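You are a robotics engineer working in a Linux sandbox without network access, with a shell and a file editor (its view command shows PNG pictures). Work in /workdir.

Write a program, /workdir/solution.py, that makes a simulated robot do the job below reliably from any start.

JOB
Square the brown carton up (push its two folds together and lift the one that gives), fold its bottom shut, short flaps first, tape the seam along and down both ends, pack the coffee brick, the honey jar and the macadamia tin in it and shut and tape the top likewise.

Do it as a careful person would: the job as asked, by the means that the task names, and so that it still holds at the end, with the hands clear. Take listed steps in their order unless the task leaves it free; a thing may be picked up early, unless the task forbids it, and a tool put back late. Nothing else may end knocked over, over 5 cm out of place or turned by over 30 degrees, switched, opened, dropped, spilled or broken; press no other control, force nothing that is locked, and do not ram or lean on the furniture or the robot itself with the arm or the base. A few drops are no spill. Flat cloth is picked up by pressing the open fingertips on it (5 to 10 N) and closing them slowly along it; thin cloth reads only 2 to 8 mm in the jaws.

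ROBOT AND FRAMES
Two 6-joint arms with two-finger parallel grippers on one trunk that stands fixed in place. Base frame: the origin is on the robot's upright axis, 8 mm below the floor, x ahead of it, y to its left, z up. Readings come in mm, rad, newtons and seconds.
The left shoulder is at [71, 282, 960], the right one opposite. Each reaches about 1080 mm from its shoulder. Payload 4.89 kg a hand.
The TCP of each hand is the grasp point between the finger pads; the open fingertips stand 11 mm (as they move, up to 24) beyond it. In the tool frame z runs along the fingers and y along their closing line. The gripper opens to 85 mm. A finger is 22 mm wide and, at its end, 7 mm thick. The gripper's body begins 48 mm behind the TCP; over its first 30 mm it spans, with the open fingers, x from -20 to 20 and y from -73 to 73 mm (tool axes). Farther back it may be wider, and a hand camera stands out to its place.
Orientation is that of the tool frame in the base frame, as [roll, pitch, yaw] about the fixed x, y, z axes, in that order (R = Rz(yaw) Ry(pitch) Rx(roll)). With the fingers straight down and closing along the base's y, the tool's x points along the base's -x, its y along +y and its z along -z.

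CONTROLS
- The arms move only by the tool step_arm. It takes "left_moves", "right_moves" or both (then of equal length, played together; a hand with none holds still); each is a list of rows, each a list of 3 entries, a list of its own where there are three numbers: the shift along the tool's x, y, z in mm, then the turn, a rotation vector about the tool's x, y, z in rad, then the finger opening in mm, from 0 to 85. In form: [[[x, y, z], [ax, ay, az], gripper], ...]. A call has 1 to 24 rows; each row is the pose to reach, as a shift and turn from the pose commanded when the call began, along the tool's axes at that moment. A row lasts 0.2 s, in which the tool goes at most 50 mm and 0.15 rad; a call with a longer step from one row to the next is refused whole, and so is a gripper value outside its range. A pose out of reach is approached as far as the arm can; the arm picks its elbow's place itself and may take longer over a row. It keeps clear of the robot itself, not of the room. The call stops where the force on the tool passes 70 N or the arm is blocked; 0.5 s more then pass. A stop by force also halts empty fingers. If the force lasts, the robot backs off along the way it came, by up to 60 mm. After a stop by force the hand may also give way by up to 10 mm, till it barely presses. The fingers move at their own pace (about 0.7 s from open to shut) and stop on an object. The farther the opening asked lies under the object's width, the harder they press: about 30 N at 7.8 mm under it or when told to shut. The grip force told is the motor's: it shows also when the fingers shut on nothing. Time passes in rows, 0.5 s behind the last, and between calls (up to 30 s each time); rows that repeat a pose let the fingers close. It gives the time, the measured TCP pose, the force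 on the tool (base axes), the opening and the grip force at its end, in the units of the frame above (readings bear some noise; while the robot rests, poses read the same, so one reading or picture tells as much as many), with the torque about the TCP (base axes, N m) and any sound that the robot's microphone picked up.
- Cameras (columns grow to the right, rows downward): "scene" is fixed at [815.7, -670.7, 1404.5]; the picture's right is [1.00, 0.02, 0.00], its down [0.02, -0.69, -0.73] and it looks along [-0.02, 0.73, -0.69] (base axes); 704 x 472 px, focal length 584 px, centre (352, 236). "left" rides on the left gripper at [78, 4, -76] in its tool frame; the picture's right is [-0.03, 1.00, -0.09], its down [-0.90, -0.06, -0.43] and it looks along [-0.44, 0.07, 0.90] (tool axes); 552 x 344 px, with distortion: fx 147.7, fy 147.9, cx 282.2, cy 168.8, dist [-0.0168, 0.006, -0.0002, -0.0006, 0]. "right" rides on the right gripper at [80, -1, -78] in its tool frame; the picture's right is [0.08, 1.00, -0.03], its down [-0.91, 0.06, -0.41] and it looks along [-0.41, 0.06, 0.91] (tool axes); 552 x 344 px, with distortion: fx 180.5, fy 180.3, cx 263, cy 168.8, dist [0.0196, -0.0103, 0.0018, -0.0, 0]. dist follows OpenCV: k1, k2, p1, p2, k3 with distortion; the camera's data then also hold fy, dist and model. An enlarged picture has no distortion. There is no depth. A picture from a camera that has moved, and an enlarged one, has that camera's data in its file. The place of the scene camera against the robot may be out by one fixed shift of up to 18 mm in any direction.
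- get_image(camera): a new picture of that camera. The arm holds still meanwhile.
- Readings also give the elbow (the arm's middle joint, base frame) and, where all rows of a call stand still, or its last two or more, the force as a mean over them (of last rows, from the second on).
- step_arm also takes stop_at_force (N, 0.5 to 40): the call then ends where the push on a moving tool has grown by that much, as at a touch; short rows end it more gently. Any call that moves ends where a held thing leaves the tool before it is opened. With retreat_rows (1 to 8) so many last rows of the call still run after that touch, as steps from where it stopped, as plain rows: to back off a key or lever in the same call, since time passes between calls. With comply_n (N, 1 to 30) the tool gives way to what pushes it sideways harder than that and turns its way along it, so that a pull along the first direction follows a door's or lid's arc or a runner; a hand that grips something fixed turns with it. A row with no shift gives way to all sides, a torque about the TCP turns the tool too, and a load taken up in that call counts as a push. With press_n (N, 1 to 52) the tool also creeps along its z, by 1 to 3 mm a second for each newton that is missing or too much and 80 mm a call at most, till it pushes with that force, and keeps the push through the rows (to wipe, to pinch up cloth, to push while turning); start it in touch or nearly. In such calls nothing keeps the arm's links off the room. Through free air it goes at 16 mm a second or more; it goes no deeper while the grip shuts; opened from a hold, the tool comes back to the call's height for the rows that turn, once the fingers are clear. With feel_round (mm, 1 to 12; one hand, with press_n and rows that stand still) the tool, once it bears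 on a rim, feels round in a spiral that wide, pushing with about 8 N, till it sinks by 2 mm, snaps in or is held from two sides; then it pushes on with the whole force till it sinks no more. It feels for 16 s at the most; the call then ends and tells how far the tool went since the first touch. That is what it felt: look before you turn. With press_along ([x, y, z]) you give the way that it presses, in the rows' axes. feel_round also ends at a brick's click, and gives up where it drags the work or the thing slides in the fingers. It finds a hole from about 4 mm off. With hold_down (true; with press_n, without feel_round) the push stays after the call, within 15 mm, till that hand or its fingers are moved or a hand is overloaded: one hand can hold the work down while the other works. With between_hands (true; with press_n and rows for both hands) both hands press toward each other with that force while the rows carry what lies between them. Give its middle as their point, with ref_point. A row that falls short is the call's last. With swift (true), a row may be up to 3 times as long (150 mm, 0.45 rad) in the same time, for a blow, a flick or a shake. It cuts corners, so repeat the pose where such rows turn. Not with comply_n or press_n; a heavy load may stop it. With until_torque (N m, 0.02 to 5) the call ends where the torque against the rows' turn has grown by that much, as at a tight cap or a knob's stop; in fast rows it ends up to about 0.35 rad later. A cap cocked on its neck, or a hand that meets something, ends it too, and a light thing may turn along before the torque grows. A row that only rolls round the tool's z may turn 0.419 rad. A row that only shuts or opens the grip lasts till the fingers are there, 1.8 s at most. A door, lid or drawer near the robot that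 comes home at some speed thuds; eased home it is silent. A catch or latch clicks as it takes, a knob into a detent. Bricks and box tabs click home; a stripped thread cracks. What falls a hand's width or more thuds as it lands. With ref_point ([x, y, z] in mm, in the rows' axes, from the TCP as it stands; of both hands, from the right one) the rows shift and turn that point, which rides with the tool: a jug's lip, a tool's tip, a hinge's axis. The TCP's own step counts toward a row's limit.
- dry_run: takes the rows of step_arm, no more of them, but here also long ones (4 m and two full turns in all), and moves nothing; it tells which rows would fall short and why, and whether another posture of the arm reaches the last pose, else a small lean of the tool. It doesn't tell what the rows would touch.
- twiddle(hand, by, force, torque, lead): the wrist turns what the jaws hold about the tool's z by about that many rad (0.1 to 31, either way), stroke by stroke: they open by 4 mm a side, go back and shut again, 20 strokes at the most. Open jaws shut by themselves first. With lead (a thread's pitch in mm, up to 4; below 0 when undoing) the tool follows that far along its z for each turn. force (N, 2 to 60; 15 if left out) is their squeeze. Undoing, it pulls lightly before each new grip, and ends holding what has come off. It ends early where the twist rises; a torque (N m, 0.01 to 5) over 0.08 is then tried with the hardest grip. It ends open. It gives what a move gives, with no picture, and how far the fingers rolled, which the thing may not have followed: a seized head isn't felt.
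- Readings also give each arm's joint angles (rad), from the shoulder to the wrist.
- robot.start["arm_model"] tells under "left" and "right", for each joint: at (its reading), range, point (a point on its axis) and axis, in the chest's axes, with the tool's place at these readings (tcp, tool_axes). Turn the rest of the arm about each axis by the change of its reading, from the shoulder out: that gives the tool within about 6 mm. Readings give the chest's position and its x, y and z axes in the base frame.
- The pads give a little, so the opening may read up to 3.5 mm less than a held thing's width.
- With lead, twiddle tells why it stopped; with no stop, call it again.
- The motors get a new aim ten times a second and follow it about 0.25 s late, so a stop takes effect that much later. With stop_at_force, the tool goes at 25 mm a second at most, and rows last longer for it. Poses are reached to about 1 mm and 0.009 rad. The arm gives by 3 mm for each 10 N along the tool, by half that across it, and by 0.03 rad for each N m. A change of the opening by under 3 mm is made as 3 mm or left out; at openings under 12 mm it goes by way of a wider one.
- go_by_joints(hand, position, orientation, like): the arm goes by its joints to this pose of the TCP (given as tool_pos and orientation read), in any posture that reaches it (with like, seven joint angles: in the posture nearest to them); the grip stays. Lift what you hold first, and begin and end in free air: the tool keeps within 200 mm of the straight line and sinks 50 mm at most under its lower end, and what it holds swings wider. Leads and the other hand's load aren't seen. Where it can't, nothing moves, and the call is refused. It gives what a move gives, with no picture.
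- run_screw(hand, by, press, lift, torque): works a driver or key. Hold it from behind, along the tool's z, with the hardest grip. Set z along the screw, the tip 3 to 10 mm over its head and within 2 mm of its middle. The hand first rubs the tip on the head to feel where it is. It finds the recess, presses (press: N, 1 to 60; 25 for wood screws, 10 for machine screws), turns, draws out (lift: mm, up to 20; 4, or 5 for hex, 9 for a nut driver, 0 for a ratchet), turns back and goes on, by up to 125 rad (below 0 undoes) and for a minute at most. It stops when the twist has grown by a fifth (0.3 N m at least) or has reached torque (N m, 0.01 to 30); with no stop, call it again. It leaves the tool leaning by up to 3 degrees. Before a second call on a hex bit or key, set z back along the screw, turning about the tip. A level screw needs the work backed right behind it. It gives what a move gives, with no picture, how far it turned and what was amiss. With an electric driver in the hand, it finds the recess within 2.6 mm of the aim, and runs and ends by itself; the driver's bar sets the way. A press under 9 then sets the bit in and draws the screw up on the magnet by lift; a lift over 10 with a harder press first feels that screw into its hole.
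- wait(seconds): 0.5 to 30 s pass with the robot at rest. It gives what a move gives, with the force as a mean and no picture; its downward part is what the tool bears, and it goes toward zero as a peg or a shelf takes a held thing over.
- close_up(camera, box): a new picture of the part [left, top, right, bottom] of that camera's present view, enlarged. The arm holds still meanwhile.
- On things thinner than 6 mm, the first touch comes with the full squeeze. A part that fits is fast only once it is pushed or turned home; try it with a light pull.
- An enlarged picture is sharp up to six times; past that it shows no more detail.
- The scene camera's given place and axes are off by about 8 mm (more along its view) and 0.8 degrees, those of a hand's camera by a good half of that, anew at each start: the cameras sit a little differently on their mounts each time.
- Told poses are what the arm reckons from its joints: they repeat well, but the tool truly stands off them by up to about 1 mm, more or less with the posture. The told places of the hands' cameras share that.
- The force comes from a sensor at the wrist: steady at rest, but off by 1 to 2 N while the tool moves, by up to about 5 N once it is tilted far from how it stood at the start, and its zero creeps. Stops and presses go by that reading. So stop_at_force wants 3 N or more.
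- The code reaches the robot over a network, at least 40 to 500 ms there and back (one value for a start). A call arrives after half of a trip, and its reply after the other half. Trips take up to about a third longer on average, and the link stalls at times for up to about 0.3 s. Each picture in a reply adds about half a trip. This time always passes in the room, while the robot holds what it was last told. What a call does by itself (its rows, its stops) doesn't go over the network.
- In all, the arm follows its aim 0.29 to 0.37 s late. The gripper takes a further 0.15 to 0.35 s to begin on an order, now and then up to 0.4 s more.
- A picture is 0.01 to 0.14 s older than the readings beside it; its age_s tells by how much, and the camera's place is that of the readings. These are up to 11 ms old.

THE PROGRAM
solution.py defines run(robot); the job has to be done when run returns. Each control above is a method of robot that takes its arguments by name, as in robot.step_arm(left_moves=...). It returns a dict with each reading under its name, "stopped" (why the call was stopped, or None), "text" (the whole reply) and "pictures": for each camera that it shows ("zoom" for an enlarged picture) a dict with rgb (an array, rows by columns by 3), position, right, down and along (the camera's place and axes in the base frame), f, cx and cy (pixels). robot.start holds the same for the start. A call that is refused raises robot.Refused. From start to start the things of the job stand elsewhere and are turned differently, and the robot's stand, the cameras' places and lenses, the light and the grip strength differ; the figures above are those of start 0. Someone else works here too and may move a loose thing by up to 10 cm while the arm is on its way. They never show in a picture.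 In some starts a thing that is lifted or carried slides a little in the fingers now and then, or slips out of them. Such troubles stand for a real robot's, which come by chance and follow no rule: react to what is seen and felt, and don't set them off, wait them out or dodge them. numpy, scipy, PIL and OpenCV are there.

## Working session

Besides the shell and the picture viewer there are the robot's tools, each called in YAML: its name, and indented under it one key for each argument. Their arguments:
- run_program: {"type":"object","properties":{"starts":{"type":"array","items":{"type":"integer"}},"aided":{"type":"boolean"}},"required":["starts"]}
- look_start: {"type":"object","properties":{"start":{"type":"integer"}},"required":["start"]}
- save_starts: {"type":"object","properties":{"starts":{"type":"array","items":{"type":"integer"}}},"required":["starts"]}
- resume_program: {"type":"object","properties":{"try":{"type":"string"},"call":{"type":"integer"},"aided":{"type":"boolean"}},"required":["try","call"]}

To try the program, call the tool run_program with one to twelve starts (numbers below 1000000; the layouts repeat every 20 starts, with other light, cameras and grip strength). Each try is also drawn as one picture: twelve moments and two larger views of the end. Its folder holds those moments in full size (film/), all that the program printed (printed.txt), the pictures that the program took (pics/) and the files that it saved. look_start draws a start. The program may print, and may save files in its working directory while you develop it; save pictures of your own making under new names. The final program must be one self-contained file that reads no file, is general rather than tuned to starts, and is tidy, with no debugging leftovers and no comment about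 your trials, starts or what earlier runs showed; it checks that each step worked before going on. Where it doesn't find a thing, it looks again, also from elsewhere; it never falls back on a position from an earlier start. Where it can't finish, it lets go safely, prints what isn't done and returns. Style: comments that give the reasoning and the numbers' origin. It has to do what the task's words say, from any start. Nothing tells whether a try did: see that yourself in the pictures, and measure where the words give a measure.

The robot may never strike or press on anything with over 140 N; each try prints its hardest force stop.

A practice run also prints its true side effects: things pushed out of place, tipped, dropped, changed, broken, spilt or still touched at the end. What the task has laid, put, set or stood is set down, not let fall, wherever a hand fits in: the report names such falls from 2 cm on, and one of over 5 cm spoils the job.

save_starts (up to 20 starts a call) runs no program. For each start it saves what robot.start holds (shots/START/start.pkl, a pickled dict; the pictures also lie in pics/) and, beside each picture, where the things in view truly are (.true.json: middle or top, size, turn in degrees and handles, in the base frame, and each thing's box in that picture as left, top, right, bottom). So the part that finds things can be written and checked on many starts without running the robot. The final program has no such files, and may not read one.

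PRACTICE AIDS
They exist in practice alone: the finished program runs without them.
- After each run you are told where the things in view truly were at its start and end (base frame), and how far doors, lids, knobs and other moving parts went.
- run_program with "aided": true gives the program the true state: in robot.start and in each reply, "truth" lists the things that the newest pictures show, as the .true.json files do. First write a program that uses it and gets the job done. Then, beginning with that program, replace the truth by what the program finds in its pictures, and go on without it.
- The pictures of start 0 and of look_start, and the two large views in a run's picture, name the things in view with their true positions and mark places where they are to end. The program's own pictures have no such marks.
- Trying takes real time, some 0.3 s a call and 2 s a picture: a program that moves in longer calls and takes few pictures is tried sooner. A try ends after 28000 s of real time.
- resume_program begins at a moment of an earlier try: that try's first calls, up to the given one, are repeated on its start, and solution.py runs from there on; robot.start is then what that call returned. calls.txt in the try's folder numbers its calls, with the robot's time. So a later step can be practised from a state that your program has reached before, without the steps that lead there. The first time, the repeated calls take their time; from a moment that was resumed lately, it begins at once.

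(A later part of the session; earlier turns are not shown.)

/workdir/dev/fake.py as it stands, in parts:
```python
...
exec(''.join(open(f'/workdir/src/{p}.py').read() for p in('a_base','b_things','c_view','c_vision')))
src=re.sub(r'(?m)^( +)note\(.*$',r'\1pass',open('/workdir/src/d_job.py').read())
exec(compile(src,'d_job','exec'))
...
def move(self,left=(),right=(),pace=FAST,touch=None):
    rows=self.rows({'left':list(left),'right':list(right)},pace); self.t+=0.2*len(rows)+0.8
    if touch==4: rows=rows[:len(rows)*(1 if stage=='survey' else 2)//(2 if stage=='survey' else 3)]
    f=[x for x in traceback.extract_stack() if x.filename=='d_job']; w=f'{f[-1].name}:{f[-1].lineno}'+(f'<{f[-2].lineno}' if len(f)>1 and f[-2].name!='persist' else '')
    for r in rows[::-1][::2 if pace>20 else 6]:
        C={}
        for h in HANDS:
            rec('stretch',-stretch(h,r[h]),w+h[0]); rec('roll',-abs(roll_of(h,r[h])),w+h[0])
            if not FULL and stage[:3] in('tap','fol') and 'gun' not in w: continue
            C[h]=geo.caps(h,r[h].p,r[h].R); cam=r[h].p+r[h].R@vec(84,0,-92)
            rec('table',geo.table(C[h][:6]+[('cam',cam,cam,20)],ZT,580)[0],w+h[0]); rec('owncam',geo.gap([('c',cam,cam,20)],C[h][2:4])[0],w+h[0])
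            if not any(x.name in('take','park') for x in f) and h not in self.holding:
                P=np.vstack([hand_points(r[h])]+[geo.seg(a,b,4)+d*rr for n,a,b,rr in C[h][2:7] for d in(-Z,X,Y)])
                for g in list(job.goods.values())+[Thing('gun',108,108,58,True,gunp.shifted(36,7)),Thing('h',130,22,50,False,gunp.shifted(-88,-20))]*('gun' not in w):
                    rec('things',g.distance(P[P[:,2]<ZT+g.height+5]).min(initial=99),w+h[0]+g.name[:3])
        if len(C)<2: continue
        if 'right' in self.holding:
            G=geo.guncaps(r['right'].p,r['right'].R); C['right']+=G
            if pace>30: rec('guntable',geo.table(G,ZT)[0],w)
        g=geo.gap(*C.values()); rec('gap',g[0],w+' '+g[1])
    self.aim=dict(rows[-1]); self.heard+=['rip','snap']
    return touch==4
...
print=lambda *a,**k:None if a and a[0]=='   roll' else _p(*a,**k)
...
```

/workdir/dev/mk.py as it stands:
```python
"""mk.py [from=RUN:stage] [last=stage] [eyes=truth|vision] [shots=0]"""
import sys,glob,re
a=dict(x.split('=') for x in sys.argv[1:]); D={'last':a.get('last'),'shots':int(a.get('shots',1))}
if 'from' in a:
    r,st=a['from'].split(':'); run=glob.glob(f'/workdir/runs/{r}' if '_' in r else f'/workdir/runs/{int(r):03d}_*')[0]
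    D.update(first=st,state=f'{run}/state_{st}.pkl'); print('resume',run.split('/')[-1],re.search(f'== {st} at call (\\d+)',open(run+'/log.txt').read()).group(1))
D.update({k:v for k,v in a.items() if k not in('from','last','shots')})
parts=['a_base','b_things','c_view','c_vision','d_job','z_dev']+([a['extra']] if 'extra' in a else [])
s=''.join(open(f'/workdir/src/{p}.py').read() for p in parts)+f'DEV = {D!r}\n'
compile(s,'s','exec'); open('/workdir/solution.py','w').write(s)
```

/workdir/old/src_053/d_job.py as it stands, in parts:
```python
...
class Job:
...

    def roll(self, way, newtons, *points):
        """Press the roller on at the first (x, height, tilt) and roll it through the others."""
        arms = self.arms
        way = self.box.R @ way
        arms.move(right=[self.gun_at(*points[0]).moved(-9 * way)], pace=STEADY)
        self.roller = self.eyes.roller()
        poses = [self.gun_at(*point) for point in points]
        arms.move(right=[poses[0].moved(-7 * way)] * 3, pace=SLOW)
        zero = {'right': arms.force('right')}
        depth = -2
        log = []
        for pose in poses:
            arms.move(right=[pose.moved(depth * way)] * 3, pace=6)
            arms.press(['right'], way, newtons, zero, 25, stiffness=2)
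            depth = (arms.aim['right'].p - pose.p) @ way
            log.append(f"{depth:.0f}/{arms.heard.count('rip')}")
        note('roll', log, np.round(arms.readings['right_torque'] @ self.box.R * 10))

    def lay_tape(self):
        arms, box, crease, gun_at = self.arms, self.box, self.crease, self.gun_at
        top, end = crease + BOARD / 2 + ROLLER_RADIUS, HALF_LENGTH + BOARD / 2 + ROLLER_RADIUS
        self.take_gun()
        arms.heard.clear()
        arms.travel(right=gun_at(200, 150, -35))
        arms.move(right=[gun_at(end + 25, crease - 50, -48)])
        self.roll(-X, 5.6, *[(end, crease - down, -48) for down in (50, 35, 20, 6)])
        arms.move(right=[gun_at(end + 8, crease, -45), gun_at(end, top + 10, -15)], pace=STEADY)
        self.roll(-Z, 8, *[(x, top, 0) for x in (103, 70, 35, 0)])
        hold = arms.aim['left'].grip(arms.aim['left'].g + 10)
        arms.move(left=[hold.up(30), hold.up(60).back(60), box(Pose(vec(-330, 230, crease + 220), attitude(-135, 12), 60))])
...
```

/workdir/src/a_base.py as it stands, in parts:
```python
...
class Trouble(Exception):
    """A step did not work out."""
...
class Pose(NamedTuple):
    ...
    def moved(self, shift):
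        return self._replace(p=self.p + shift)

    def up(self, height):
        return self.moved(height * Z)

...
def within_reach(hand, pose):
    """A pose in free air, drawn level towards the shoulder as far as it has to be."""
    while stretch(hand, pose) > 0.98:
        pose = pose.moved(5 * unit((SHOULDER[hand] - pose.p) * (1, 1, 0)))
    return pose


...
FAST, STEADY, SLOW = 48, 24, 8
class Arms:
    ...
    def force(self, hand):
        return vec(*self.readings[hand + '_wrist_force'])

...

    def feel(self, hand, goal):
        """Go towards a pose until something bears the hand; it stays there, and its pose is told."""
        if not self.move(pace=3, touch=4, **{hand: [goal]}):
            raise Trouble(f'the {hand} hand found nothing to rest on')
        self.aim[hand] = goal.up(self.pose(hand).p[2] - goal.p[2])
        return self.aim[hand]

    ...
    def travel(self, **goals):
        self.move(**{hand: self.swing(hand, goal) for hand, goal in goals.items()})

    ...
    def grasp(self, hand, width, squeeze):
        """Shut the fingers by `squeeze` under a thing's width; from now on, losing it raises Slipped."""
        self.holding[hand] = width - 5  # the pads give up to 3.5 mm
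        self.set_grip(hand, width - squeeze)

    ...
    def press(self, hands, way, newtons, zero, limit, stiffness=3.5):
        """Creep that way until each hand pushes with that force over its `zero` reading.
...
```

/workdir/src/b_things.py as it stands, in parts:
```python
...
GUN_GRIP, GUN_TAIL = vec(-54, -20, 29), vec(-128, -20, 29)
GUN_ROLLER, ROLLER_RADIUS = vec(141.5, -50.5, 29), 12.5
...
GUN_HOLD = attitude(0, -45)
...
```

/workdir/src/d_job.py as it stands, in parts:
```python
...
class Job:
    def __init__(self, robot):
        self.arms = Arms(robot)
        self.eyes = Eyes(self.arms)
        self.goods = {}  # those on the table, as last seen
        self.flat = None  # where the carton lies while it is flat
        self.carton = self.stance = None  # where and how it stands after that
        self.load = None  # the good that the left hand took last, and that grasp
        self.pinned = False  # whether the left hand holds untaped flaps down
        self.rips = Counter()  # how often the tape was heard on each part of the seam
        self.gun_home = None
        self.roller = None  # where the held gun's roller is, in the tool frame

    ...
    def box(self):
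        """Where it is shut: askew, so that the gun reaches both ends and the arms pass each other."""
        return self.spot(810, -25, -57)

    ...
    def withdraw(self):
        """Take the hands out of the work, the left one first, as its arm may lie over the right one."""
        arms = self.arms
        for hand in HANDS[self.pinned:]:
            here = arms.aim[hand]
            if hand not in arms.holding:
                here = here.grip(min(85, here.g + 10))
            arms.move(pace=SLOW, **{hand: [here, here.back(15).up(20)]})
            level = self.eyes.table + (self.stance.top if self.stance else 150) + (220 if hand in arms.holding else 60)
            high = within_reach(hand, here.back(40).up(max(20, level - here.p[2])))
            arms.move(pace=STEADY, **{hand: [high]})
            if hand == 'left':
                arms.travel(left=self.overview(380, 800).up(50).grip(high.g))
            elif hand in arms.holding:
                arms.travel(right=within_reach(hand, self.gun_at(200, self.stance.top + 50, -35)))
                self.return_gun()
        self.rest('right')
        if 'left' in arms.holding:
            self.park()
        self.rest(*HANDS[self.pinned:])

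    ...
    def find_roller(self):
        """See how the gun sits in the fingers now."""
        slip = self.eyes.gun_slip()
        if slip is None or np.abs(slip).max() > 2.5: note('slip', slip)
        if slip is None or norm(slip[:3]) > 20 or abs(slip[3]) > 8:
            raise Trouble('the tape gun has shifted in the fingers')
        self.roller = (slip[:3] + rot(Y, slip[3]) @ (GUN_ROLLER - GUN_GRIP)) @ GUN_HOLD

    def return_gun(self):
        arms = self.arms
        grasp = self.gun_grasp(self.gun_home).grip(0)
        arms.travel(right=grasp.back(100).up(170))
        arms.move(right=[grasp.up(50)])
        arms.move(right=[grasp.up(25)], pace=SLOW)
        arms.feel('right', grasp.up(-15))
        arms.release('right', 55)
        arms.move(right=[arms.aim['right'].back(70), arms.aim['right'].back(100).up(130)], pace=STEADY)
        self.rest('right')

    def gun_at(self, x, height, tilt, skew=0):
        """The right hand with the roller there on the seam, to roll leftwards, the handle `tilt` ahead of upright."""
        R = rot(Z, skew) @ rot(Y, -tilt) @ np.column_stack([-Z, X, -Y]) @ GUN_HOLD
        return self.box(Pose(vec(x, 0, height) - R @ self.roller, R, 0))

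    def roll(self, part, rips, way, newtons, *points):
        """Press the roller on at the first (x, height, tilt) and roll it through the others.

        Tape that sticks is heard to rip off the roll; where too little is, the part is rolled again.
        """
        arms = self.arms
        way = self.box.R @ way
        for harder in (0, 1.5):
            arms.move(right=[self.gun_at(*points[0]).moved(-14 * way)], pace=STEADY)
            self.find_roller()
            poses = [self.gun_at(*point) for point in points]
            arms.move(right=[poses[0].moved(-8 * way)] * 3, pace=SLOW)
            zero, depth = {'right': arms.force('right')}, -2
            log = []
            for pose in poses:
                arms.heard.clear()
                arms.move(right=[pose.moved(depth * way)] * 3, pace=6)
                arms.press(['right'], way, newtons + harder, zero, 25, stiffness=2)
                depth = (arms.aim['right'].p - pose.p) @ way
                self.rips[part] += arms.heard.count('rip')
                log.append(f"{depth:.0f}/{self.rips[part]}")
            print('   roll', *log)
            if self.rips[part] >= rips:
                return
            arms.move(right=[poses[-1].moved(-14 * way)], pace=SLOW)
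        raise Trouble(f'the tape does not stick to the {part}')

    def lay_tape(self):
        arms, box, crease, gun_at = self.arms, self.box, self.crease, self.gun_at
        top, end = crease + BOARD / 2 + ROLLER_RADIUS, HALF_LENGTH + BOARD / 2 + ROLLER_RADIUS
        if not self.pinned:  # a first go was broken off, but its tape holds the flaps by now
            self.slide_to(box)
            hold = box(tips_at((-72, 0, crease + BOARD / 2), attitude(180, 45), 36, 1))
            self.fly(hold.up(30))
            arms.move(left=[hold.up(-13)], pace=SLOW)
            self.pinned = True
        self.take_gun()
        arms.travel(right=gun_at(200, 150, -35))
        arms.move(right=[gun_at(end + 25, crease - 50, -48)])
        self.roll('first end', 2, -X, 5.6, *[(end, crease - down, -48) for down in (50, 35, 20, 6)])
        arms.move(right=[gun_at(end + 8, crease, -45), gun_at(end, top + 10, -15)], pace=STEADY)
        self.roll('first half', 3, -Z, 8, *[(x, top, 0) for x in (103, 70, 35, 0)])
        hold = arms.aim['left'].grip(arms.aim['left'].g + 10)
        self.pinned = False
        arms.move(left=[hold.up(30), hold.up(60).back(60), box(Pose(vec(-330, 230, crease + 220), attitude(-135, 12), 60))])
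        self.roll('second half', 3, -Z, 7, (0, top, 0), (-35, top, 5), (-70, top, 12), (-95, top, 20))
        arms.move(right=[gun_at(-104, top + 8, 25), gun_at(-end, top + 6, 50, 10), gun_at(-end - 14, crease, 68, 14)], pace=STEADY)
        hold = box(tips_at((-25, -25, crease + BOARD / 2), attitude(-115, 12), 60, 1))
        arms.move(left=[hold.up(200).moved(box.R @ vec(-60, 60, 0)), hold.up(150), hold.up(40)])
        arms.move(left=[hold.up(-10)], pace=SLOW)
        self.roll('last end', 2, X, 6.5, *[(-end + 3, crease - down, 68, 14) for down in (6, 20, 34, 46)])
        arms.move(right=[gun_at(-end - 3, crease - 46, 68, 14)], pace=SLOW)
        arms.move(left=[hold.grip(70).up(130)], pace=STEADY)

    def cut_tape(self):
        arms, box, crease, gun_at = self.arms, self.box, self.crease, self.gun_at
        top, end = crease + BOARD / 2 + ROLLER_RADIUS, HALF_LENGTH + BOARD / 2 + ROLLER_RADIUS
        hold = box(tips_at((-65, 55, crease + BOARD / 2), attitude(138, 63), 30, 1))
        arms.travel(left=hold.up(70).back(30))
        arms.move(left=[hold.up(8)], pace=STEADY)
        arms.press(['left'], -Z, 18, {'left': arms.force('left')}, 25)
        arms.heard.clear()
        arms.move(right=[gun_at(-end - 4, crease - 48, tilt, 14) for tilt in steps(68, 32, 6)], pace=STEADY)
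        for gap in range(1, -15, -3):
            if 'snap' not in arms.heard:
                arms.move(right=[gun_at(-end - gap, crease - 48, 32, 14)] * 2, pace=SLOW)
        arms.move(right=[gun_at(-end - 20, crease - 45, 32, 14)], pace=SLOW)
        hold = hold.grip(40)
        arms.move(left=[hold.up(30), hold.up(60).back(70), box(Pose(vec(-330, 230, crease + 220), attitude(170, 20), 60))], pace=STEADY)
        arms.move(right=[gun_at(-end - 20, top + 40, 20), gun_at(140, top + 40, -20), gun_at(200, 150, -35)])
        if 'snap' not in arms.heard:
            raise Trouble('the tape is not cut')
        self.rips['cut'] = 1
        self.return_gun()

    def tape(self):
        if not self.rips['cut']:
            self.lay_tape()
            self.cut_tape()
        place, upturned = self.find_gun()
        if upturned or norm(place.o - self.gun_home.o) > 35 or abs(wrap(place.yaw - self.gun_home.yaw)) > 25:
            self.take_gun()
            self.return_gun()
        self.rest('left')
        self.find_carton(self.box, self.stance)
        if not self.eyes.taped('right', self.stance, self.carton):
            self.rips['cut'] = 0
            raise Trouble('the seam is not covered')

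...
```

View /workdir/runs/056_start4/film.png

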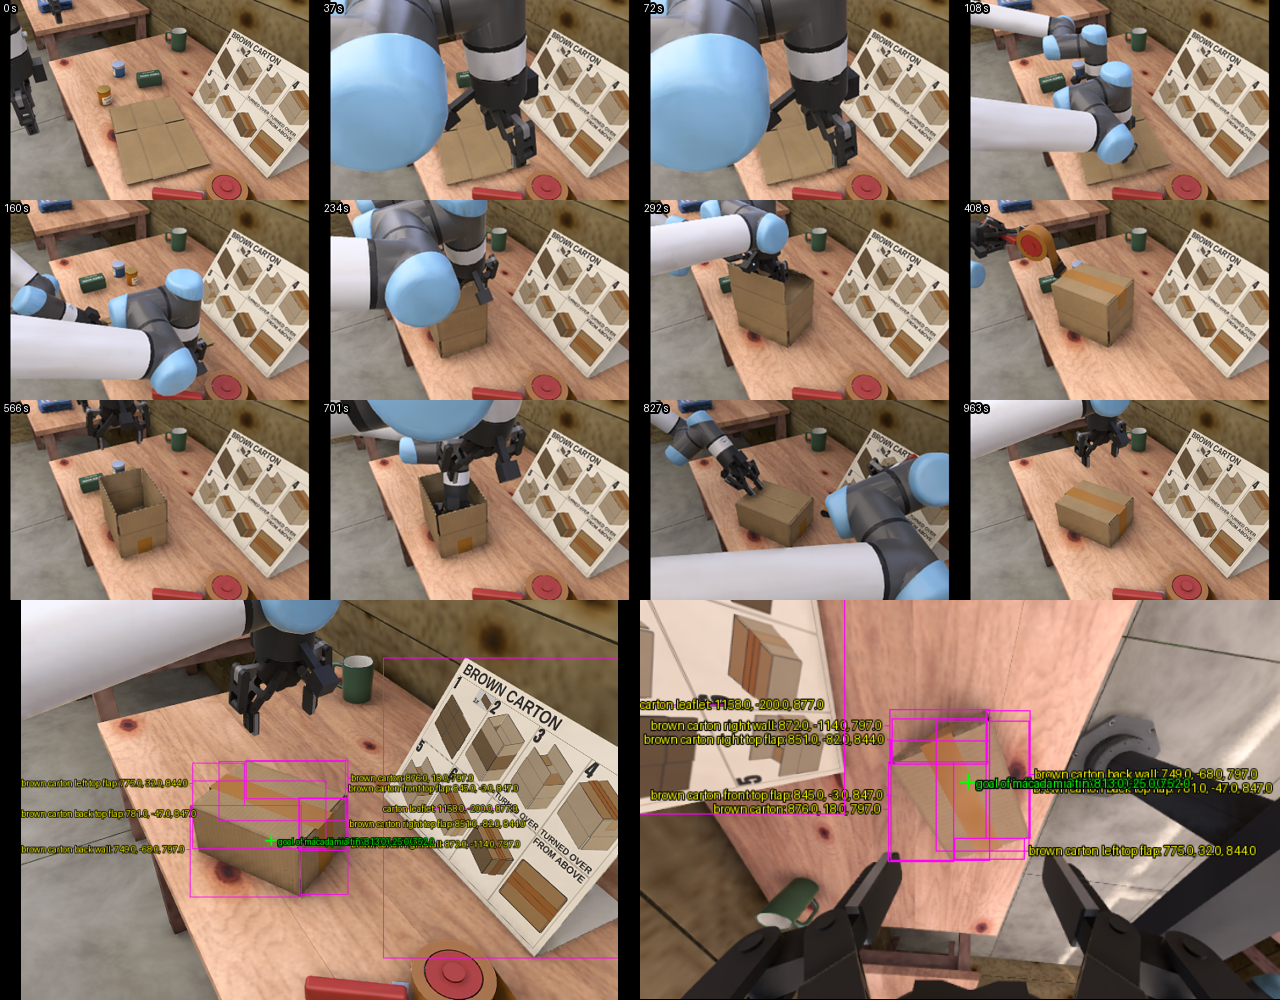

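```bash
cd /workdir && cp -r src old/src_056 && python3 - <<'E'
p='src/d_job.py'; s=open(p).read()
def R(a,b,n=1):
    global s
    assert s.count(a)>=1,a
    s=s.replace(a,b)
R("""        self.rips = Counter()  # how often the tape was heard on each part of the seam
""","""        self.cut = False  # whether the upper seam's tape is laid and cut
""")
R("self.roller = None  # where","self.roller = (GUN_ROLLER - GUN_GRIP) @ GUN_HOLD  # where")
R("""        self.rips = Counter()
""","""        self.cut = False
""")
R("self.rips['cut'] = 1","self.cut = True"); R("self.rips['cut'] = 0","self.cut = False"); R("self.rips['cut']","self.cut")
R("""                arms.travel(right=within_reach(hand, self.gun_at(200, self.stance.top + 50, -35)))
""","""                if (here.R @ GUN_HOLD.T)[2, 2] < 0.5:  # the gun is on edge, so near the carton
                    arms.travel(right=within_reach(hand, self.gun_at(200, self.stance.top + 50, -35)))
""")
R("""        arms.move(right=[grasp.up(50)])
        arms.move(right=[grasp.up(25)], pace=SLOW)
        arms.feel('right', grasp.up(-15))
""","""        arms.move(right=[grasp.up(80)])
        arms.move(right=[grasp.up(25)], pace=SLOW)
        arms.feel('right', grasp.up(-20), 8)  # more than it takes to raise a drooping head
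""")
old=s[s.index("    def roll("):s.index("    def lay_tape")]
R(old,'''    def roll(self, way, newtons, *points):
        """Press the roller on at the first (x, height, tilt) and roll it through the others.

        Tape that sticks is heard to rip off the roll; where it is not, the roller presses harder.
        """
        arms = self.arms
        way = self.box.R @ way
        arms.move(right=[self.gun_at(*points[0]).moved(-14 * way)], pace=STEADY)
        self.find_roller()
        poses = [self.gun_at(*point) for point in points]
        arms.move(right=[poses[0].moved(-8 * way)] * 3, pace=SLOW)
        zero, depth, silent = {'right': arms.force('right')}, -2, 0
        log = []
        for pose in poses:
            arms.heard.clear()
            arms.move(right=[pose.moved(depth * way)] * 3, pace=6)
            for harder in (0, 1.5, 2.5):
                arms.press(['right'], way, newtons + harder, zero, 25, stiffness=2)
                if 'rip' in arms.heard:
                    break
            else:
                silent += 1
            depth = (arms.aim['right'].p - pose.p) @ way
            log.append(f"{depth:.0f}{'+' * int(harder)}/{arms.heard.count('rip')}")
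        print('   roll', *log)
        if silent > 1:
            raise Trouble('the tape does not stick')

''')
R("self.roll('first end', 2, -X, 5.6, *[(end, crease - down, -48) for down in (50, 35, 20, 6)])","self.roll(-X, 5.6, *[(end, crease - down, -48) for down in (45, 26, 6)])")
R("gun_at(end + 25, crease - 50, -48)","gun_at(end + 25, crease - 45, -48)")
R("self.roll('first half', 3, ","self.roll("); R("self.roll('second half', 3, ","self.roll(")
R("self.roll('last end', 2, X, 6.5, *[(-end + 3, crease - down, 68, 14) for down in (6, 20, 34, 46)])","self.roll(X, 6.5, *[(-end + 3, crease - down, 68, 14) for down in (6, 26, 46)])")
open(p,'w').write(s)
p='src/a_base.py'; s=open(p).read()
R("def feel(self, hand, goal):","def feel(self, hand, goal, newtons=4):"); R("touch=4, **{hand","touch=newtons, **{hand")
open(p,'w').write(s)
p='dev/fake.py'; s=open(p).read(); R("touch==4","touch in(4,8)"); open(p,'w').write(s)
E
cat > dev/logs.sh <<'E'
cd /workdir; for r in runs/$1*; do echo "## ${r#runs/} $(grep '^==' $r/log.txt | tail -1)"; sed 's/ | .*//' $r/log.txt | grep -v '^==\|held thing left\|^[0-9]* \(free\|slid\|down\|held\|squeeze\)\|.heard: snap.\]'"${2:+\\|$2}" | sed 's/ table [0-9.]* \([^(]*\)(.*/ table \1/' | cut -c1-330 | tr '\n' ';' | sed 's/  */ /g'; echo; done
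E
python3 dev/fake.py 0 | head -1; python3 dev/mk.py
```

```text
0 t 775; 
```

run_program:
  starts: [5,3,0,8,9,11]
  aided: true

```text
start 5: the program ran to its end; ended at 422 s after 237 calls; force stops 0; side effects: farm carton back bottom is still touched; farm carton front bottom is still touched; picture: runs/057_start5/film.png
truly, at the start (base frame, mm): brown carton middle [837.0, -157.0, 744.0], turned -117.0 degrees; coffee brick middle [933.0, 181.0, 767.0], turned -12.0 degrees; brown carton inside top [797.0, -137.0, 820.0], turned -117.0 degrees; honey jar middle [774.0, 53.0, 775.0], turned 77.0 degrees; macadamia tin middle [779.0, 184.0, 771.0], turned 48.0 degrees; brown carton back bottom flap middle [689.0, -249.0, 753.0], turned to 0.0 degrees (shut 90.0, open 0.0); brown carton right bottom flap middle [679.0, -278.0, 746.0], turned to -0.0 degrees (shut 90.0, open 0.0); brown carton back wall middle [768.0, -290.0, 753.0], turned to 178.0 degrees (shut 90.0, open 0.0); brown carton back top flap middle [847.0, -331.0, 753.0], turned to 0.0 degrees (shut 90.0, open 0.0); brown carton front bottom flap middle [758.0, -116.0, 744.0], turned to 0.0 degrees (shut 90.0, open 0.0); brown carton left bottom flap middle [775.0, -91.0, 750.0], turned to 0.0 degrees (shut 90.0, open 0.0); brown carton left wall middle [851.0, -130.0, 750.0], turned to 2.0 degrees (shut 90.0, open 0.0); red tape gun middle [859.0, -468.0, 771.0], turned -8.0 degrees; brown carton front top flap middle [916.0, -198.0, 744.0], turned to 0.0 degrees (shut 90.0, open 0.0); brown carton left top flap middle [926.0, -169.0, 750.0], turned to 0.0 degrees (shut 90.0, open 0.0)
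truly, at the end (base frame, mm): brown carton middle [750.0, -70.0, 868.0], turned -57.0 degrees; coffee brick middle [910.0, 275.0, 767.0], turned 0.0 degrees; brown carton inside top [815.0, -28.0, 913.0], turned -57.0 degrees; honey jar middle [770.0, 335.0, 775.0], turned 91.0 degrees; macadamia tin middle [749.0, 235.0, 771.0], turned 63.0 degrees; brown carton left bottom flap middle [777.0, 33.0, 915.0], turned to 90.0 degrees (shut 90.0, open 0.0); brown carton left wall middle [754.0, 64.0, 868.0], turned to 92.4 degrees (shut 90.0, open 0.0); brown carton back bottom flap middle [843.0, -1.0, 919.0], turned to 90.3 degrees (shut 90.0, open 0.0); brown carton front bottom flap middle [782.0, -49.0, 919.0], turned to 90.3 degrees (shut 90.0, open 0.0); brown carton back wall middle [875.0, 20.0, 868.0], turned to 87.6 degrees (shut 90.0, open 0.0); brown carton right bottom flap middle [849.0, -83.0, 915.0], turned to 90.0 degrees (shut 90.0, open 0.0); brown carton left top flap middle [754.0, 64.0, 783.0], turned to 0.0 degrees (shut 90.0, open 0.0); brown carton back top flap middle [875.0, 19.0, 779.0], turned to 0.8 degrees (shut 90.0, open 0.0); brown carton front top flap middle [751.0, -69.0, 779.0], turned to 1.1 degrees (shut 90.0, open 0.0); brown carton right wall middle [872.0, -114.0, 868.0], turned to 92.4 degrees (shut 90.0, open 0.0); brown carton right top flap middle [871.0, -114.0, 783.0], turned to 1.2 degrees (shut 90.0, open 0.0)
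truly, parts that move: brown carton back bottom flap turns from 90 (shut) to 0 (open) degrees: 0 at the start, -0.1 to 90.3 on the way, 90.3 at the end; brown carton right bottom flap turns from 90 (shut) to 0 (open) degrees: -0 at the start, -0 to 91.1 on the way, 90 at the end; brown carton back wall turns from 90 (shut) to 0 (open) degrees: 178 at the start, 45 to 178 on the way, 87.6 at the end; brown carton back top flap turns from 90 (shut) to 0 (open) degrees: 0 at the start, 0 to 1 on the way, 0.8 at the end; brown carton front bottom flap turns from 90 (shut) to 0 (open) degrees: 0 at the start, 0 to 90.3 on the way, 90.3 at the end; brown carton left bottom flap turns from 90 (shut) to 0 (open) degrees: 0 at the start, 0 to 91.2 on the way, 90 at the end; brown carton left wall turns from 90 (shut) to 0 (open) degrees: 2 at the start, 2 to 135 on the way, 92.4 at the end; brown carton front top flap turns from 90 (shut) to 0 (open) degrees: 0 at the start, -0.4 to 1.6 on the way, 1.1 at the end

start 3: the program ran to its end; ended at 135 s after 109 calls; force stops 0; side effects: none; picture: runs/057_start3/film.png
truly, at the start (base frame, mm): brown carton middle [818.0, -220.0, 735.0], turned -81.0 degrees; coffee brick middle [1037.0, 107.0, 758.0], turned 65.0 degrees; brown carton inside top [774.0, -227.0, 812.0], turned -81.0 degrees; honey jar middle [850.0, 18.0, 766.0], turned 121.0 degrees; macadamia tin middle [850.0, 164.0, 762.0], turned -151.0 degrees; brown carton left bottom flap middle [730.0, -204.0, 742.0], turned to 0.0 degrees (shut 90.0, open 0.0); brown carton front bottom flap middle [731.0, -234.0, 735.0], turned to 0.0 degrees (shut 90.0, open 0.0); brown carton back bottom flap middle [755.0, -382.0, 744.0],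 turned to 0.0 degrees (shut 90.0, open 0.0); brown carton right bottom flap middle [763.0, -411.0, 738.0], turned to -0.0 degrees (shut 90.0, open 0.0); brown carton left wall middle [814.0, -190.0, 742.0], turned to 2.0 degrees (shut 90.0, open 0.0); brown carton back wall middle [842.0, -368.0, 744.0], turned to 178.0 degrees (shut 90.0, open 0.0)
truly, at the end (base frame, mm): brown carton middle [819.0, -220.0, 735.0], turned -81.0 degrees; coffee brick middle [1037.0, 107.0, 758.0], turned 65.0 degrees; brown carton inside top [774.0, -227.0, 812.0], turned -81.0 degrees; honey jar middle [850.0, 18.0, 766.0], turned 121.0 degrees; macadamia tin middle [890.0, 215.0, 762.0], turned -138.0 degrees; brown carton left top flap middle [898.0, -177.0, 742.0], turned to 0.0 degrees (shut 90.0, open 0.0); brown carton left wall middle [814.0, -190.0, 742.0], turned to 2.0 degrees (shut 90.0, open 0.0); brown carton front top flap middle [906.0, -206.0, 735.0], turned to 0.0 degrees (shut 90.0, open 0.0); brown carton left bottom flap middle [730.0, -204.0, 742.0], turned to 0.0 degrees (shut 90.0, open 0.0); brown carton front bottom flap middle [731.0, -234.0, 735.0], turned to 0.0 degrees (shut 90.0, open 0.0); brown carton back bottom flap middle [755.0, -382.0, 744.0], turned to 0.0 degrees (shut 90.0, open 0.0); brown carton right bottom flap middle [763.0, -411.0, 738.0], turned to -0.0 degrees (shut 90.0, open 0.0); brown carton back wall middle [842.0, -368.0, 744.0], turned to 178.0 degrees (shut 90.0, open 0.0); brown carton right wall middle [847.0, -398.0, 738.0], turned to 2.0 degrees (shut 90.0, open 0.0); red tape gun middle [834.0, -585.0, 762.0], turned 0.0 degrees; brown carton right top flap middle [931.0, -384.0, 738.0], turned to -0.0 degrees (shut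 90.0, open 0.0)
truly, parts that move: brown carton left bottom flap turns from 90 (shut) to 0 (open) degrees: 0 at the start, 0 to 0 on the way, 0 at the end; brown carton front bottom flap turns from 90 (shut) to 0 (open) degrees: 0 at the start, 0 to 0 on the way, 0 at the end; brown carton back bottom flap turns from 90 (shut) to 0 (open) degrees: 0 at the start, 0 to 0 on the way, 0 at the end; brown carton right bottom flap turns from 90 (shut) to 0 (open) degrees: -0 at the start, -0 to -0 on the way, -0 at the end; brown carton left wall turns from 90 (shut) to 0 (open) degrees: 2 at the start, 2 to 2 on the way, 2 at the end; brown carton back wall turns from 90 (shut) to 0 (open) degrees: 178 at the start, 178 to 178 on the way, 178 at the end; brown carton left top flap turns from 90 (shut) to 0 (open) degrees: 0 at the start, 0 to 0 on the way, 0 at the end; brown carton front top flap turns from 90 (shut) to 0 (open) degrees: 0 at the start, 0 to 0 on the way, 0 at the end

start 0: the program ran to its end; ended at 1033 s after 506 calls; force stops 0; side effects: none; picture: runs/057_start0/film.png
truly, at the start (base frame, mm): coffee brick middle [751.0, 225.0, 773.0], turned 48.0 degrees; brown carton inside top [784.0, -52.0, 826.0], turned -98.0 degrees; honey jar middle [999.0, 219.0, 781.0], turned 106.0 degrees; macadamia tin middle [791.0, 84.0, 777.0], turned -27.0 degrees; brown carton back bottom flap middle [718.0, -194.0, 759.0], turned to 0.0 degrees (shut 90.0, open 0.0); brown carton right bottom flap middle [718.0, -224.0, 752.0], turned to -0.0 degrees (shut 90.0, open 0.0); brown carton front bottom flap middle [740.0, -45.0, 749.0], turned to 0.0 degrees (shut 90.0, open 0.0); brown carton back wall middle [806.0, -207.0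, 759.0], turned to 178.0 degrees (shut 90.0, open 0.0); brown carton left bottom flap middle [749.0, -16.0, 756.0], turned to 0.0 degrees (shut 90.0, open 0.0); brown carton right wall middle [802.0, -237.0, 752.0], turned to 2.0 degrees (shut 90.0, open 0.0)
truly, at the end (base frame, mm): brown carton middle [878.0, 17.0, 800.0], turned -56.0 degrees; coffee brick middle [819.0, -21.0, 780.0], turned 1.0 degrees; brown carton inside top [814.0, -25.0, 755.0], turned -56.0 degrees; honey jar middle [838.0, -84.0, 788.0], turned 29.0 degrees; macadamia tin middle [789.0, 38.0, 784.0], turned 82.0 degrees; brown carton right top flap middle [852.0, -80.0, 847.0], turned to 90.0 degrees (shut 90.0, open 0.0); brown carton back top flap middle [779.0, -43.0, 851.0], turned to 90.3 degrees (shut 90.0, open 0.0); brown carton front top flap middle [846.0, -4.0, 851.0], turned to 90.3 degrees (shut 90.0, open 0.0); brown carton left top flap middle [774.0, 33.0, 847.0], turned to 90.0 degrees (shut 90.0, open 0.0); brown carton right wall middle [872.0, -113.0, 800.0], turned to 91.5 degrees (shut 90.0, open 0.0); brown carton back wall middle [748.0, -64.0, 800.0], turned to 88.5 degrees (shut 90.0, open 0.0); brown carton left wall middle [754.0, 65.0, 800.0], turned to 91.5 degrees (shut 90.0, open 0.0); brown carton back bottom flap middle [779.0, -43.0, 749.0], turned to 90.0 degrees (shut 90.0, open 0.0); brown carton front bottom flap middle [846.0, -4.0, 749.0], turned to 90.0 degrees (shut 90.0, open 0.0); brown carton left bottom flap middle [774.0, 33.0, 753.0], turned to 89.7 degrees (shut 90.0, open 0.0); carton leaflet middle [1179.0, -72.0, 880.0], turned -82.0 degrees
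truly, parts that move: brown carton back bottom flap turns from 90 (shut) to 0 (open) degrees: 0 at the start, -0.4 to 90.3 on the way, 90 at the end; brown carton right bottom flap turns from 90 (shut) to 0 (open) degrees: -0 at the start, -0 to 91 on the way, 89.7 at the end; brown carton front bottom flap turns from 90 (shut) to 0 (open) degrees: 0 at the start, 0 to 90.3 on the way, 90 at the end; brown carton back wall turns from 90 (shut) to 0 (open) degrees: 178 at the start, 45 to 178 on the way, 88.5 at the end; brown carton left bottom flap turns from 90 (shut) to 0 (open) degrees: 0 at the start, 0 to 90.5 on the way, 89.7 at the end; brown carton right wall turns from 90 (shut) to 0 (open) degrees: 2 at the start, 2 to 135 on the way, 91.5 at the end; brown carton back top flap turns from 90 (shut) to 0 (open) degrees: 0 at the start, 0 to 90.3 on the way, 90.3 at the end; brown carton right top flap turns from 90 (shut) to 0 (open) degrees: -0 at the start, -0 to 91.1 on the way, 90 at the end

start 8: the program ran to its end; ended at 1053 s after 540 calls; force stops 0; side effects: none; picture: runs/057_start8/film.png
truly, at the start (base frame, mm): brown carton middle [754.0, -182.0, 749.0], turned -92.0 degrees; coffee brick middle [840.0, 13.0, 772.0], turned -58.0 degrees; brown carton inside top [709.0, -181.0, 825.0], turned -92.0 degrees; honey jar middle [685.0, 43.0, 780.0], turned 38.0 degrees; macadamia tin middle [739.0, 168.0, 776.0], turned -112.0 degrees; brown carton back bottom flap middle [659.0, -329.0, 758.0], turned to 0.0 degrees (shut 90.0, open 0.0); brown carton front bottom flap middle [665.0, -179.0, 749.0], turned to 0.0 degrees (shut 90.0, open 0.0); brown carton back wall middle [748.0, -332.0, 758.0], turned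 to 178.0 degrees (shut 90.0, open 0.0); brown carton left bottom flap middle [670.0, -149.0, 755.0], turned to 0.0 degrees (shut 90.0, open 0.0); brown carton right wall middle [747.0, -363.0, 751.0], turned to 2.0 degrees (shut 90.0, open 0.0)
truly, at the end (base frame, mm): brown carton middle [877.0, 19.0, 799.0], turned -57.0 degrees; coffee brick middle [822.0, -21.0, 779.0], turned 1.0 degrees; brown carton inside top [813.0, -24.0, 755.0], turned -57.0 degrees; honey jar middle [839.0, -83.0, 787.0], turned -34.0 degrees; macadamia tin middle [790.0, 41.0, 783.0], turned -4.0 degrees; brown carton right top flap middle [851.0, -80.0, 846.0], turned to 90.0 degrees (shut 90.0, open 0.0); brown carton back top flap middle [780.0, -44.0, 850.0], turned to 90.3 degrees (shut 90.0, open 0.0); brown carton front top flap middle [845.0, -2.0, 850.0], turned to 90.3 degrees (shut 90.0, open 0.0); brown carton left top flap middle [774.0, 34.0, 846.0], turned to 90.0 degrees (shut 90.0, open 0.0); brown carton right wall middle [871.0, -112.0, 799.0], turned to 90.3 degrees (shut 90.0, open 0.0); brown carton back wall middle [748.0, -65.0, 799.0], turned to 89.7 degrees (shut 90.0, open 0.0); brown carton left wall middle [753.0, 66.0, 799.0], turned to 90.3 degrees (shut 90.0, open 0.0); brown carton back bottom flap middle [780.0, -44.0, 749.0], turned to 90.0 degrees (shut 90.0, open 0.0); brown carton front bottom flap middle [845.0, -2.0, 749.0], turned to 90.0 degrees (shut 90.0, open 0.0); brown carton left bottom flap middle [774.0, 34.0, 752.0], turned to 89.7 degrees (shut 90.0, open 0.0); carton leaflet middle [1137.0, -256.0, 880.0], turned -92.0 degrees
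truly, parts that move: brown carton back bottom flap turns from 90 (shut) to 0 (open) degrees: 0 at the start, -0.7 to 90.3 on the way, 90 at the end; brown carton front bottom flap turns from 90 (shut) to 0 (open) degrees: 0 at the start, 0 to 90.3 on the way, 90 at the end; brown carton back wall turns from 90 (shut) to 0 (open) degrees: 178 at the start, 45 to 178 on the way, 89.7 at the end; brown carton left bottom flap turns from 90 (shut) to 0 (open) degrees: 0 at the start, 0 to 91 on the way, 89.7 at the end; brown carton right wall turns from 90 (shut) to 0 (open) degrees: 2 at the start, 2 to 135 on the way, 90.3 at the end; brown carton back top flap turns from 90 (shut) to 0 (open) degrees: 0 at the start, 0 to 90.3 on the way, 90.3 at the end; brown carton front top flap turns from 90 (shut) to 0 (open) degrees: 0 at the start, -0.3 to 90.3 on the way, 90.3 at the end; brown carton left top flap turns from 90 (shut) to 0 (open) degrees: 0 at the start, 0 to 91.1 on the way, 90 at the end

start 9: the program ran to its end; ended at 1022 s after 542 calls; force stops 0; side effects: none; picture: runs/057_start9/film.png
truly, at the start (base frame, mm): brown carton middle [833.0, -221.0, 733.0], turned -114.0 degrees; coffee brick middle [1003.0, 125.0, 756.0], turned -148.0 degrees; brown carton inside top [792.0, -203.0, 810.0], turned -114.0 degrees; honey jar middle [801.0, -45.0, 764.0], turned 7.0 degrees; macadamia tin middle [802.0, 78.0, 760.0], turned 44.0 degrees; brown carton right bottom flap middle [681.0, -351.0, 735.0], turned to -0.0 degrees (shut 90.0, open 0.0); brown carton back bottom flap middle [690.0, -321.0, 742.0], turned to 0.0 degrees (shut 90.0, open 0.0); brown carton back wall middle [771.0, -358.0, 742.0], turned to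 178.0 degrees (shut 90.0, open 0.0); brown carton back top flap middle [852.0, -394.0, 742.0], turned to 0.0 degrees (shut 90.0, open 0.0); brown carton front bottom flap middle [752.0, -185.0, 733.0], turned to 0.0 degrees (shut 90.0, open 0.0); brown carton left bottom flap middle [768.0, -159.0, 739.0], turned to 0.0 degrees (shut 90.0, open 0.0); brown carton left wall middle [845.0, -194.0, 739.0], turned to 2.0 degrees (shut 90.0, open 0.0); red tape gun middle [893.0, -651.0, 760.0], turned 17.0 degrees; brown carton front top flap middle [914.0, -258.0, 733.0], turned to 0.0 degrees (shut 90.0, open 0.0); brown carton left top flap middle [922.0, -229.0, 739.0], turned to 0.0 degrees (shut 90.0, open 0.0)
truly, at the end (base frame, mm): brown carton middle [877.0, 19.0, 783.0], turned -57.0 degrees; coffee brick middle [822.0, -23.0, 763.0], turned 2.0 degrees; brown carton inside top [812.0, -23.0, 739.0], turned -57.0 degrees; honey jar middle [840.0, -83.0, 771.0], turned -49.0 degrees; macadamia tin middle [789.0, 36.0, 767.0], turned 152.0 degrees; brown carton right top flap middle [850.0, -83.0, 830.0], turned to 90.0 degrees (shut 90.0, open 0.0); brown carton back top flap middle [782.0, -48.0, 834.0], turned to 90.3 degrees (shut 90.0, open 0.0); brown carton front top flap middle [845.0, -2.0, 834.0], turned to 90.3 degrees (shut 90.0, open 0.0); brown carton left top flap middle [777.0, 33.0, 830.0], turned to 90.0 degrees (shut 90.0, open 0.0); brown carton right wall middle [872.0, -115.0, 783.0], turned to 88.3 degrees (shut 90.0, open 0.0); brown carton back wall middle [750.0, -69.0, 783.0], turned to 91.7 degrees (shut 90.0, open 0.0); brown carton right bottom flap middle [850.0, -83.0, 737.0], turned to 89.7 degrees (shut 90.0, open 0.0);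 brown carton left wall middle [755.0, 64.0, 783.0], turned to 88.3 degrees (shut 90.0, open 0.0); brown carton back bottom flap middle [782.0, -48.0, 733.0], turned to 90.0 degrees (shut 90.0, open 0.0); brown carton front bottom flap middle [845.0, -2.0, 733.0], turned to 90.0 degrees (shut 90.0, open 0.0); brown carton left bottom flap middle [777.0, 33.0, 737.0], turned to 89.7 degrees (shut 90.0, open 0.0)
truly, parts that move: brown carton right bottom flap turns from 90 (shut) to 0 (open) degrees: -0 at the start, -0 to 90 on the way, 89.7 at the end; brown carton back bottom flap turns from 90 (shut) to 0 (open) degrees: 0 at the start, 0 to 90.3 on the way, 90 at the end; brown carton back wall turns from 90 (shut) to 0 (open) degrees: 178 at the start, 45 to 178 on the way, 91.7 at the end; brown carton back top flap turns from 90 (shut) to 0 (open) degrees: 0 at the start, 0 to 90.3 on the way, 90.3 at the end; brown carton front bottom flap turns from 90 (shut) to 0 (open) degrees: 0 at the start, 0 to 90.3 on the way, 90 at the end; brown carton left bottom flap turns from 90 (shut) to 0 (open) degrees: 0 at the start, 0 to 90.3 on the way, 89.7 at the end; brown carton left wall turns from 90 (shut) to 0 (open) degrees: 2 at the start, 2 to 135 on the way, 88.3 at the end; brown carton front top flap turns from 90 (shut) to 0 (open) degrees: 0 at the start, -0.2 to 90.3 on the way, 90.3 at the end

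start 11: the program ran to its end; ended at 426 s after 227 calls; force stops 0; side effects: farm carton back bottom is still touched; picture: runs/057_start11/film.png
truly, at the start (base frame, mm): brown carton middle [839.0, -120.0, 734.0], turned -87.0 degrees; coffee brick middle [837.0, 145.0, 757.0], turned 69.0 degrees; brown carton inside top [794.0, -122.0, 811.0], turned -87.0 degrees; honey jar middle [736.0, 98.0, 765.0], turned -69.0 degrees; macadamia tin middle [984.0, 182.0, 761.0], turned 29.0 degrees; brown carton back bottom flap middle [758.0, -274.0, 743.0], turned to 0.0 degrees (shut 90.0, open 0.0); brown carton right bottom flap middle [764.0, -304.0, 737.0], turned to -0.0 degrees (shut 90.0, open 0.0); brown carton back wall middle [847.0, -270.0, 743.0], turned to 178.0 degrees (shut 90.0, open 0.0); brown carton front bottom flap middle [750.0, -125.0, 734.0], turned to 0.0 degrees (shut 90.0, open 0.0); brown carton right wall middle [848.0, -300.0, 737.0], turned to 2.0 degrees (shut 90.0, open 0.0); brown carton left bottom flap middle [753.0, -94.0, 740.0], turned to 0.0 degrees (shut 90.0, open 0.0); brown carton left wall middle [837.0, -90.0, 740.0], turned to 2.0 degrees (shut 90.0, open 0.0); brown carton right top flap middle [933.0, -295.0, 737.0], turned to -0.0 degrees (shut 90.0, open 0.0); brown carton back top flap middle [936.0, -265.0, 743.0], turned to 0.0 degrees (shut 90.0, open 0.0)
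truly, at the end (base frame, mm): brown carton middle [925.0, 68.0, 734.0], turned -49.0 degrees; coffee brick middle [789.0, 275.0, 757.0], turned 0.0 degrees; honey jar middle [890.0, 334.0, 765.0], turned -87.0 degrees; macadamia tin middle [910.0, 254.0, 761.0], turned 29.0 degrees; brown carton left bottom flap middle [779.0, 105.0, 808.0], turned to 0.8 degrees (shut 90.0, open 0.0); brown carton back bottom flap middle [835.0, 36.0, 879.0], turned to 6.6 degrees (shut 90.0, open 0.0); brown carton left wall middle [843.0, 162.0, 808.0], turned to 103.4 degrees (shut 90.0, open 0.0); brown carton back wall middle [902.0, 94.0, 884.0], turned to 76.6 degrees (shut 90.0, open 0.0); brown carton front bottom flap middle [858.0, 9.0, 735.0], turned to 1.3 degrees (shut 90.0, open 0.0); brown carton left top flap middle [908.0, 217.0, 809.0], turned to 0.2 degrees (shut 90.0, open 0.0); brown carton back top flap middle [969.0, 152.0, 884.0], turned to 0.0 degrees (shut 90.0, open 0.0); brown carton right bottom flap middle [918.0, -55.0, 809.0], turned to 1.4 degrees (shut 90.0, open 0.0); brown carton right wall middle [983.0, 0.0, 809.0], turned to 103.4 degrees (shut 90.0, open 0.0); brown carton front top flap middle [992.0, 126.0, 734.0], turned to 0.5 degrees (shut 90.0, open 0.0); brown carton right top flap middle [1047.0, 56.0, 809.0], turned to 1.2 degrees (shut 90.0, open 0.0)
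truly, parts that move: brown carton back bottom flap turns from 90 (shut) to 0 (open) degrees: 0 at the start, -0.4 to 12.5 on the way, 6.6 at the end; brown carton right bottom flap turns from 90 (shut) to 0 (open) degrees: -0 at the start, -0 to 3.3 on the way, 1.4 at the end; brown carton back wall turns from 90 (shut) to 0 (open) degrees: 178 at the start, 45 to 178 on the way, 76.6 at the end; brown carton front bottom flap turns from 90 (shut) to 0 (open) degrees: 0 at the start, 0 to 2.5 on the way, 1.3 at the end; brown carton right wall turns from 90 (shut) to 0 (open) degrees: 2 at the start, 2 to 135 on the way, 103.4 at the end; brown carton left bottom flap turns from 90 (shut) to 0 (open) degrees: 0 at the start, 0 to 4.6 on the way, 0.8 at the end; brown carton left wall turns from 90 (shut) to 0 (open) degrees: 2 at the start, 2 to 135 on the way, 103.4 at the end; brown carton right top flap turns from 90 (shut) to 0 (open) degrees: -0 at the start, -0.1 to 1.2 on the way, 1.2 at the end
```

```bash
cd /workdir && sh dev/logs.sh 057
```

```text
## 057_start0 == end at call 506 t=1030.9
 see[33] jar (999,217,0) true (999,219,106) [[0.31, 0.3], [0.72, 0.72]];33 table 0.0 -2.8 -0.0 ; see[54] jar (999,218,4) true (999,219,106) [[0.3, 0.28], [0.39, 0.24], [0.74, 0.72]]; roll 0/1 1/1 1/1; roll 5/1 5/1 5/1 5/1; roll 6++/0 6/1 6/2 6/1; roll 4/1 5/1 5/1;263 taped [26.5 28.7 35.4];329 packed -0.8 [ 2.5 5.2 32. ];356 packed -0.7 [-64.3 12.1 36. ]; see[365] jar (999,218,4) true (999,219,106) [[0.31, 0.28], [0.38, 0.24], [0.74, 0.7]];384 packed 0.1 [ 63.6 -13.4 40. ]; see[399] box177 (812,-25,-57) true (806,-23,-55) [[0.5]]; roll 4/1 4/1 4/1; roll 6/1 6/1 6/1 7/1; roll 6++/0 6/1 6/2 6/1; roll -0/1 1/1 1/1;506 taped [16.6 25.8 31.7];
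## 057_start11 == fold_flaps at call 136 t=233.0
32 table 0.7 -0.0 -0.1 ; see[136] box157 ODD (790,-82,-89) true (823,-69,-90) [[0.27, 0.38]];136 carton (790,-82,-89) (823,-72,-90); see[139] box251 (774,-86,-88) true (823,-69,-90) [[0.33]];139 carton (774,-86,-88) (790,-82,-89); see[152] box251 None true (851,2,-58) [[0.22], [0.2], [0.2]]; see[155] box251 (805,10,-88) true (851,2,-58) [[0.34]];155 carton (805,10,-88) (810,-25,-57); see[169] box251 None true (888,2,-41) [[0.21], [0.21], [0.23]]; see[172] box251 (806,11,-88) true (888,2,-41) [[0.34]];172 carton (806,11,-88) (810,-25,-57);fold_flaps: the carton is not between the hands; trying again;176 trouble fold_flaps:1221 slide_to:1125 clasp:1090; see[187] box251 (776,78,-88) true (904,23,-42) [[0.33]];187 carton (776,78,-88) (806,11,-88);fold_flaps: the carton is not between the hands; trying again;191 trouble fold_flaps:1221 slide_to:1125 clasp:1090; see[202] box251 (757,109,-88) true (911,53,-43) [[0.32]];202 carton (757,109,-88) (776,78,-88);fold_flaps: the carton is not between the hands; trying again;206 trouble fold_flaps:1221 slide_to:1125 clasp:1090; see[219] box251 None true (920,61,-48) [[0.29], [0.29], [0.24]]; see[222] box251 (759,215,-89) true (920,61,-48) [[0.36]];222 carton (759,215,-89) (757,109,-88);FAIL Trouble('the carton is not between the hands') ['persist:842', 'fold_flaps:1221', 'slide_to:1125', 'clasp:1090'];227 fail;
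## 057_start3 == clear_table at call 32 t=34.9
32 table 0.7 -1.7 1.5 ; see[60] jar None true (850,18,121) [[0.32, 0.15], [0.32, 0.14], [0.17, 0.13]];put_aside: the honey jar is not where it was; trying again;60 trouble put_aside:1014 take:965; see[71] jar (849,18,-64) true (850,18,121) [[0.35, 0.1], [0.53, 0.49]]; see[76] jar None true (850,18,121) [[0.34, 0.13], [0.32, 0.14], [0.18, 0.13]];put_aside: the honey jar is not where it was; trying again;76 trouble put_aside:1014 take:965; see[87] jar (848,18,-56) true (850,18,121) [[0.26, 0.1], [0.54, 0.49]]; see[92] jar None true (850,18,121) [[0.34, 0.14], [0.33, 0.15], [0.12, 0.13]];put_aside: the honey jar is not where it was; trying again;92 trouble put_aside:1014 take:965; see[103] jar (849,18,-56) true (850,18,121) [[0.29, 0.11], [0.53, 0.48]]; see[108] jar None true (850,18,121) [[0.36, 0.14], [0.35, 0.15], [0.16, 0.14]];FAIL Trouble('the honey jar is not where it was') ['clear_table:892', 'persist:842', 'put_aside:1014', 'take:965'];109 fail;
## 057_start5 == tape at call 188 t=340.1
32 table 0.3 -0.1 -1.2 ; roll -1/1 0/1 1/1;tape: the right hand is empty; trying again;212 trouble tape:1434 lay_tape:1397 move:263 check_holds:288; see[220] gun ODD (981,-521,170) true (981,-525,170) 176 [[0.1, 0.4]];tape: the tape gun is out of reach; trying again;220 trouble tape:1434 lay_tape:1393 take_gun:1309 right_gun:1283; see[228] gun ODD (981,-521,170) true (981,-525,170) 176 [[0.1, 0.4]];tape: the tape gun is out of reach; trying again;228 trouble tape:1434 lay_tape:1393 take_gun:1309 right_gun:1283; see[236] gun ODD (981,-521,170) true (981,-525,170) 176 [[0.1, 0.4]];FAIL Trouble('the tape gun is out of reach') ['persist:842', 'tape:1434', 'lay_tape:1393', 'take_gun:1309', 'right_gun:1283'];237 fail;
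## 057_start8 == end at call 540 t=1051.3
32 table 0.6 0.8 1.0 ;219 slip [ 1.3 -1.3 -2.7 -0.7]; roll 4/1 4/1 4/1; roll 8/1 7/1 7/1 7/1;243 slip [ 0.2 0.1 -3.4 -0.7]; roll 6++/0 6/1 5/1 5/1; roll 4/1 4/1 4/1;294 taped [14.5 16. 25.1];358 packed 0.0 [ 2.8 6.9 31.4]; see[374] box177 (792,-58,-91) true (790,-52,-90) [[0.51]];385 packed -0.3 [-65.6 14.5 35.4];411 packed -0.7 [ 65. -14. 39.4]; roll 7+/1 6/1 6/1; roll 5/1 5/1 5/1 5/1; roll 5++/0 4/1 4/2 4/1; [510] ['heard: rip, snap, rip']; roll 2/1 3/1 3/2;540 taped [ 8.7 13.7 18.8];
## 057_start9 == end at call 542 t=1021.1
32 table 0.5 -0.8 1.3 ;204 slip [ 0.8 -0.8 -3. -0.2];208 slip [ 1.3 -0.4 -3.7 -0.3]; roll 7/1 8/1 8/1; roll 7/1 7/1 7/1 6/1;233 slip [ 0.7 -0.3 -3.6 -0.1]; roll 8++/0 6/1 6/1 6/2;248 slip [ 1.1 -0.5 -3.8 -0.5]; roll -2/1 -1/1 -0/1;282 taped [14.2 14.7 25.7];320 carton (796,-56,-92) (790,-55,-92);362 packed -0.6 [ 2.6 5.4 31.5];389 packed 0.3 [-65.4 13. 35.5];415 packed -0.6 [ 63.6 -13. 39.5];468 slip [-0.5 -0.5 -3.7 -0.2]; roll 2/1 4/1 4/1;479 slip [-0.8 -0.1 -3.2 -0.2]; roll 8/1 8/1 8/1 8/1;490 slip [-0.4 0.2 -2.9 -0.2]; roll 7++/0 7/1 5/2 5/1;505 slip [-0.6 -0.3 -3.4 -0.4]; roll 3/1 4/1 4/1;542 taped [16. 16.2 23.1];
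```

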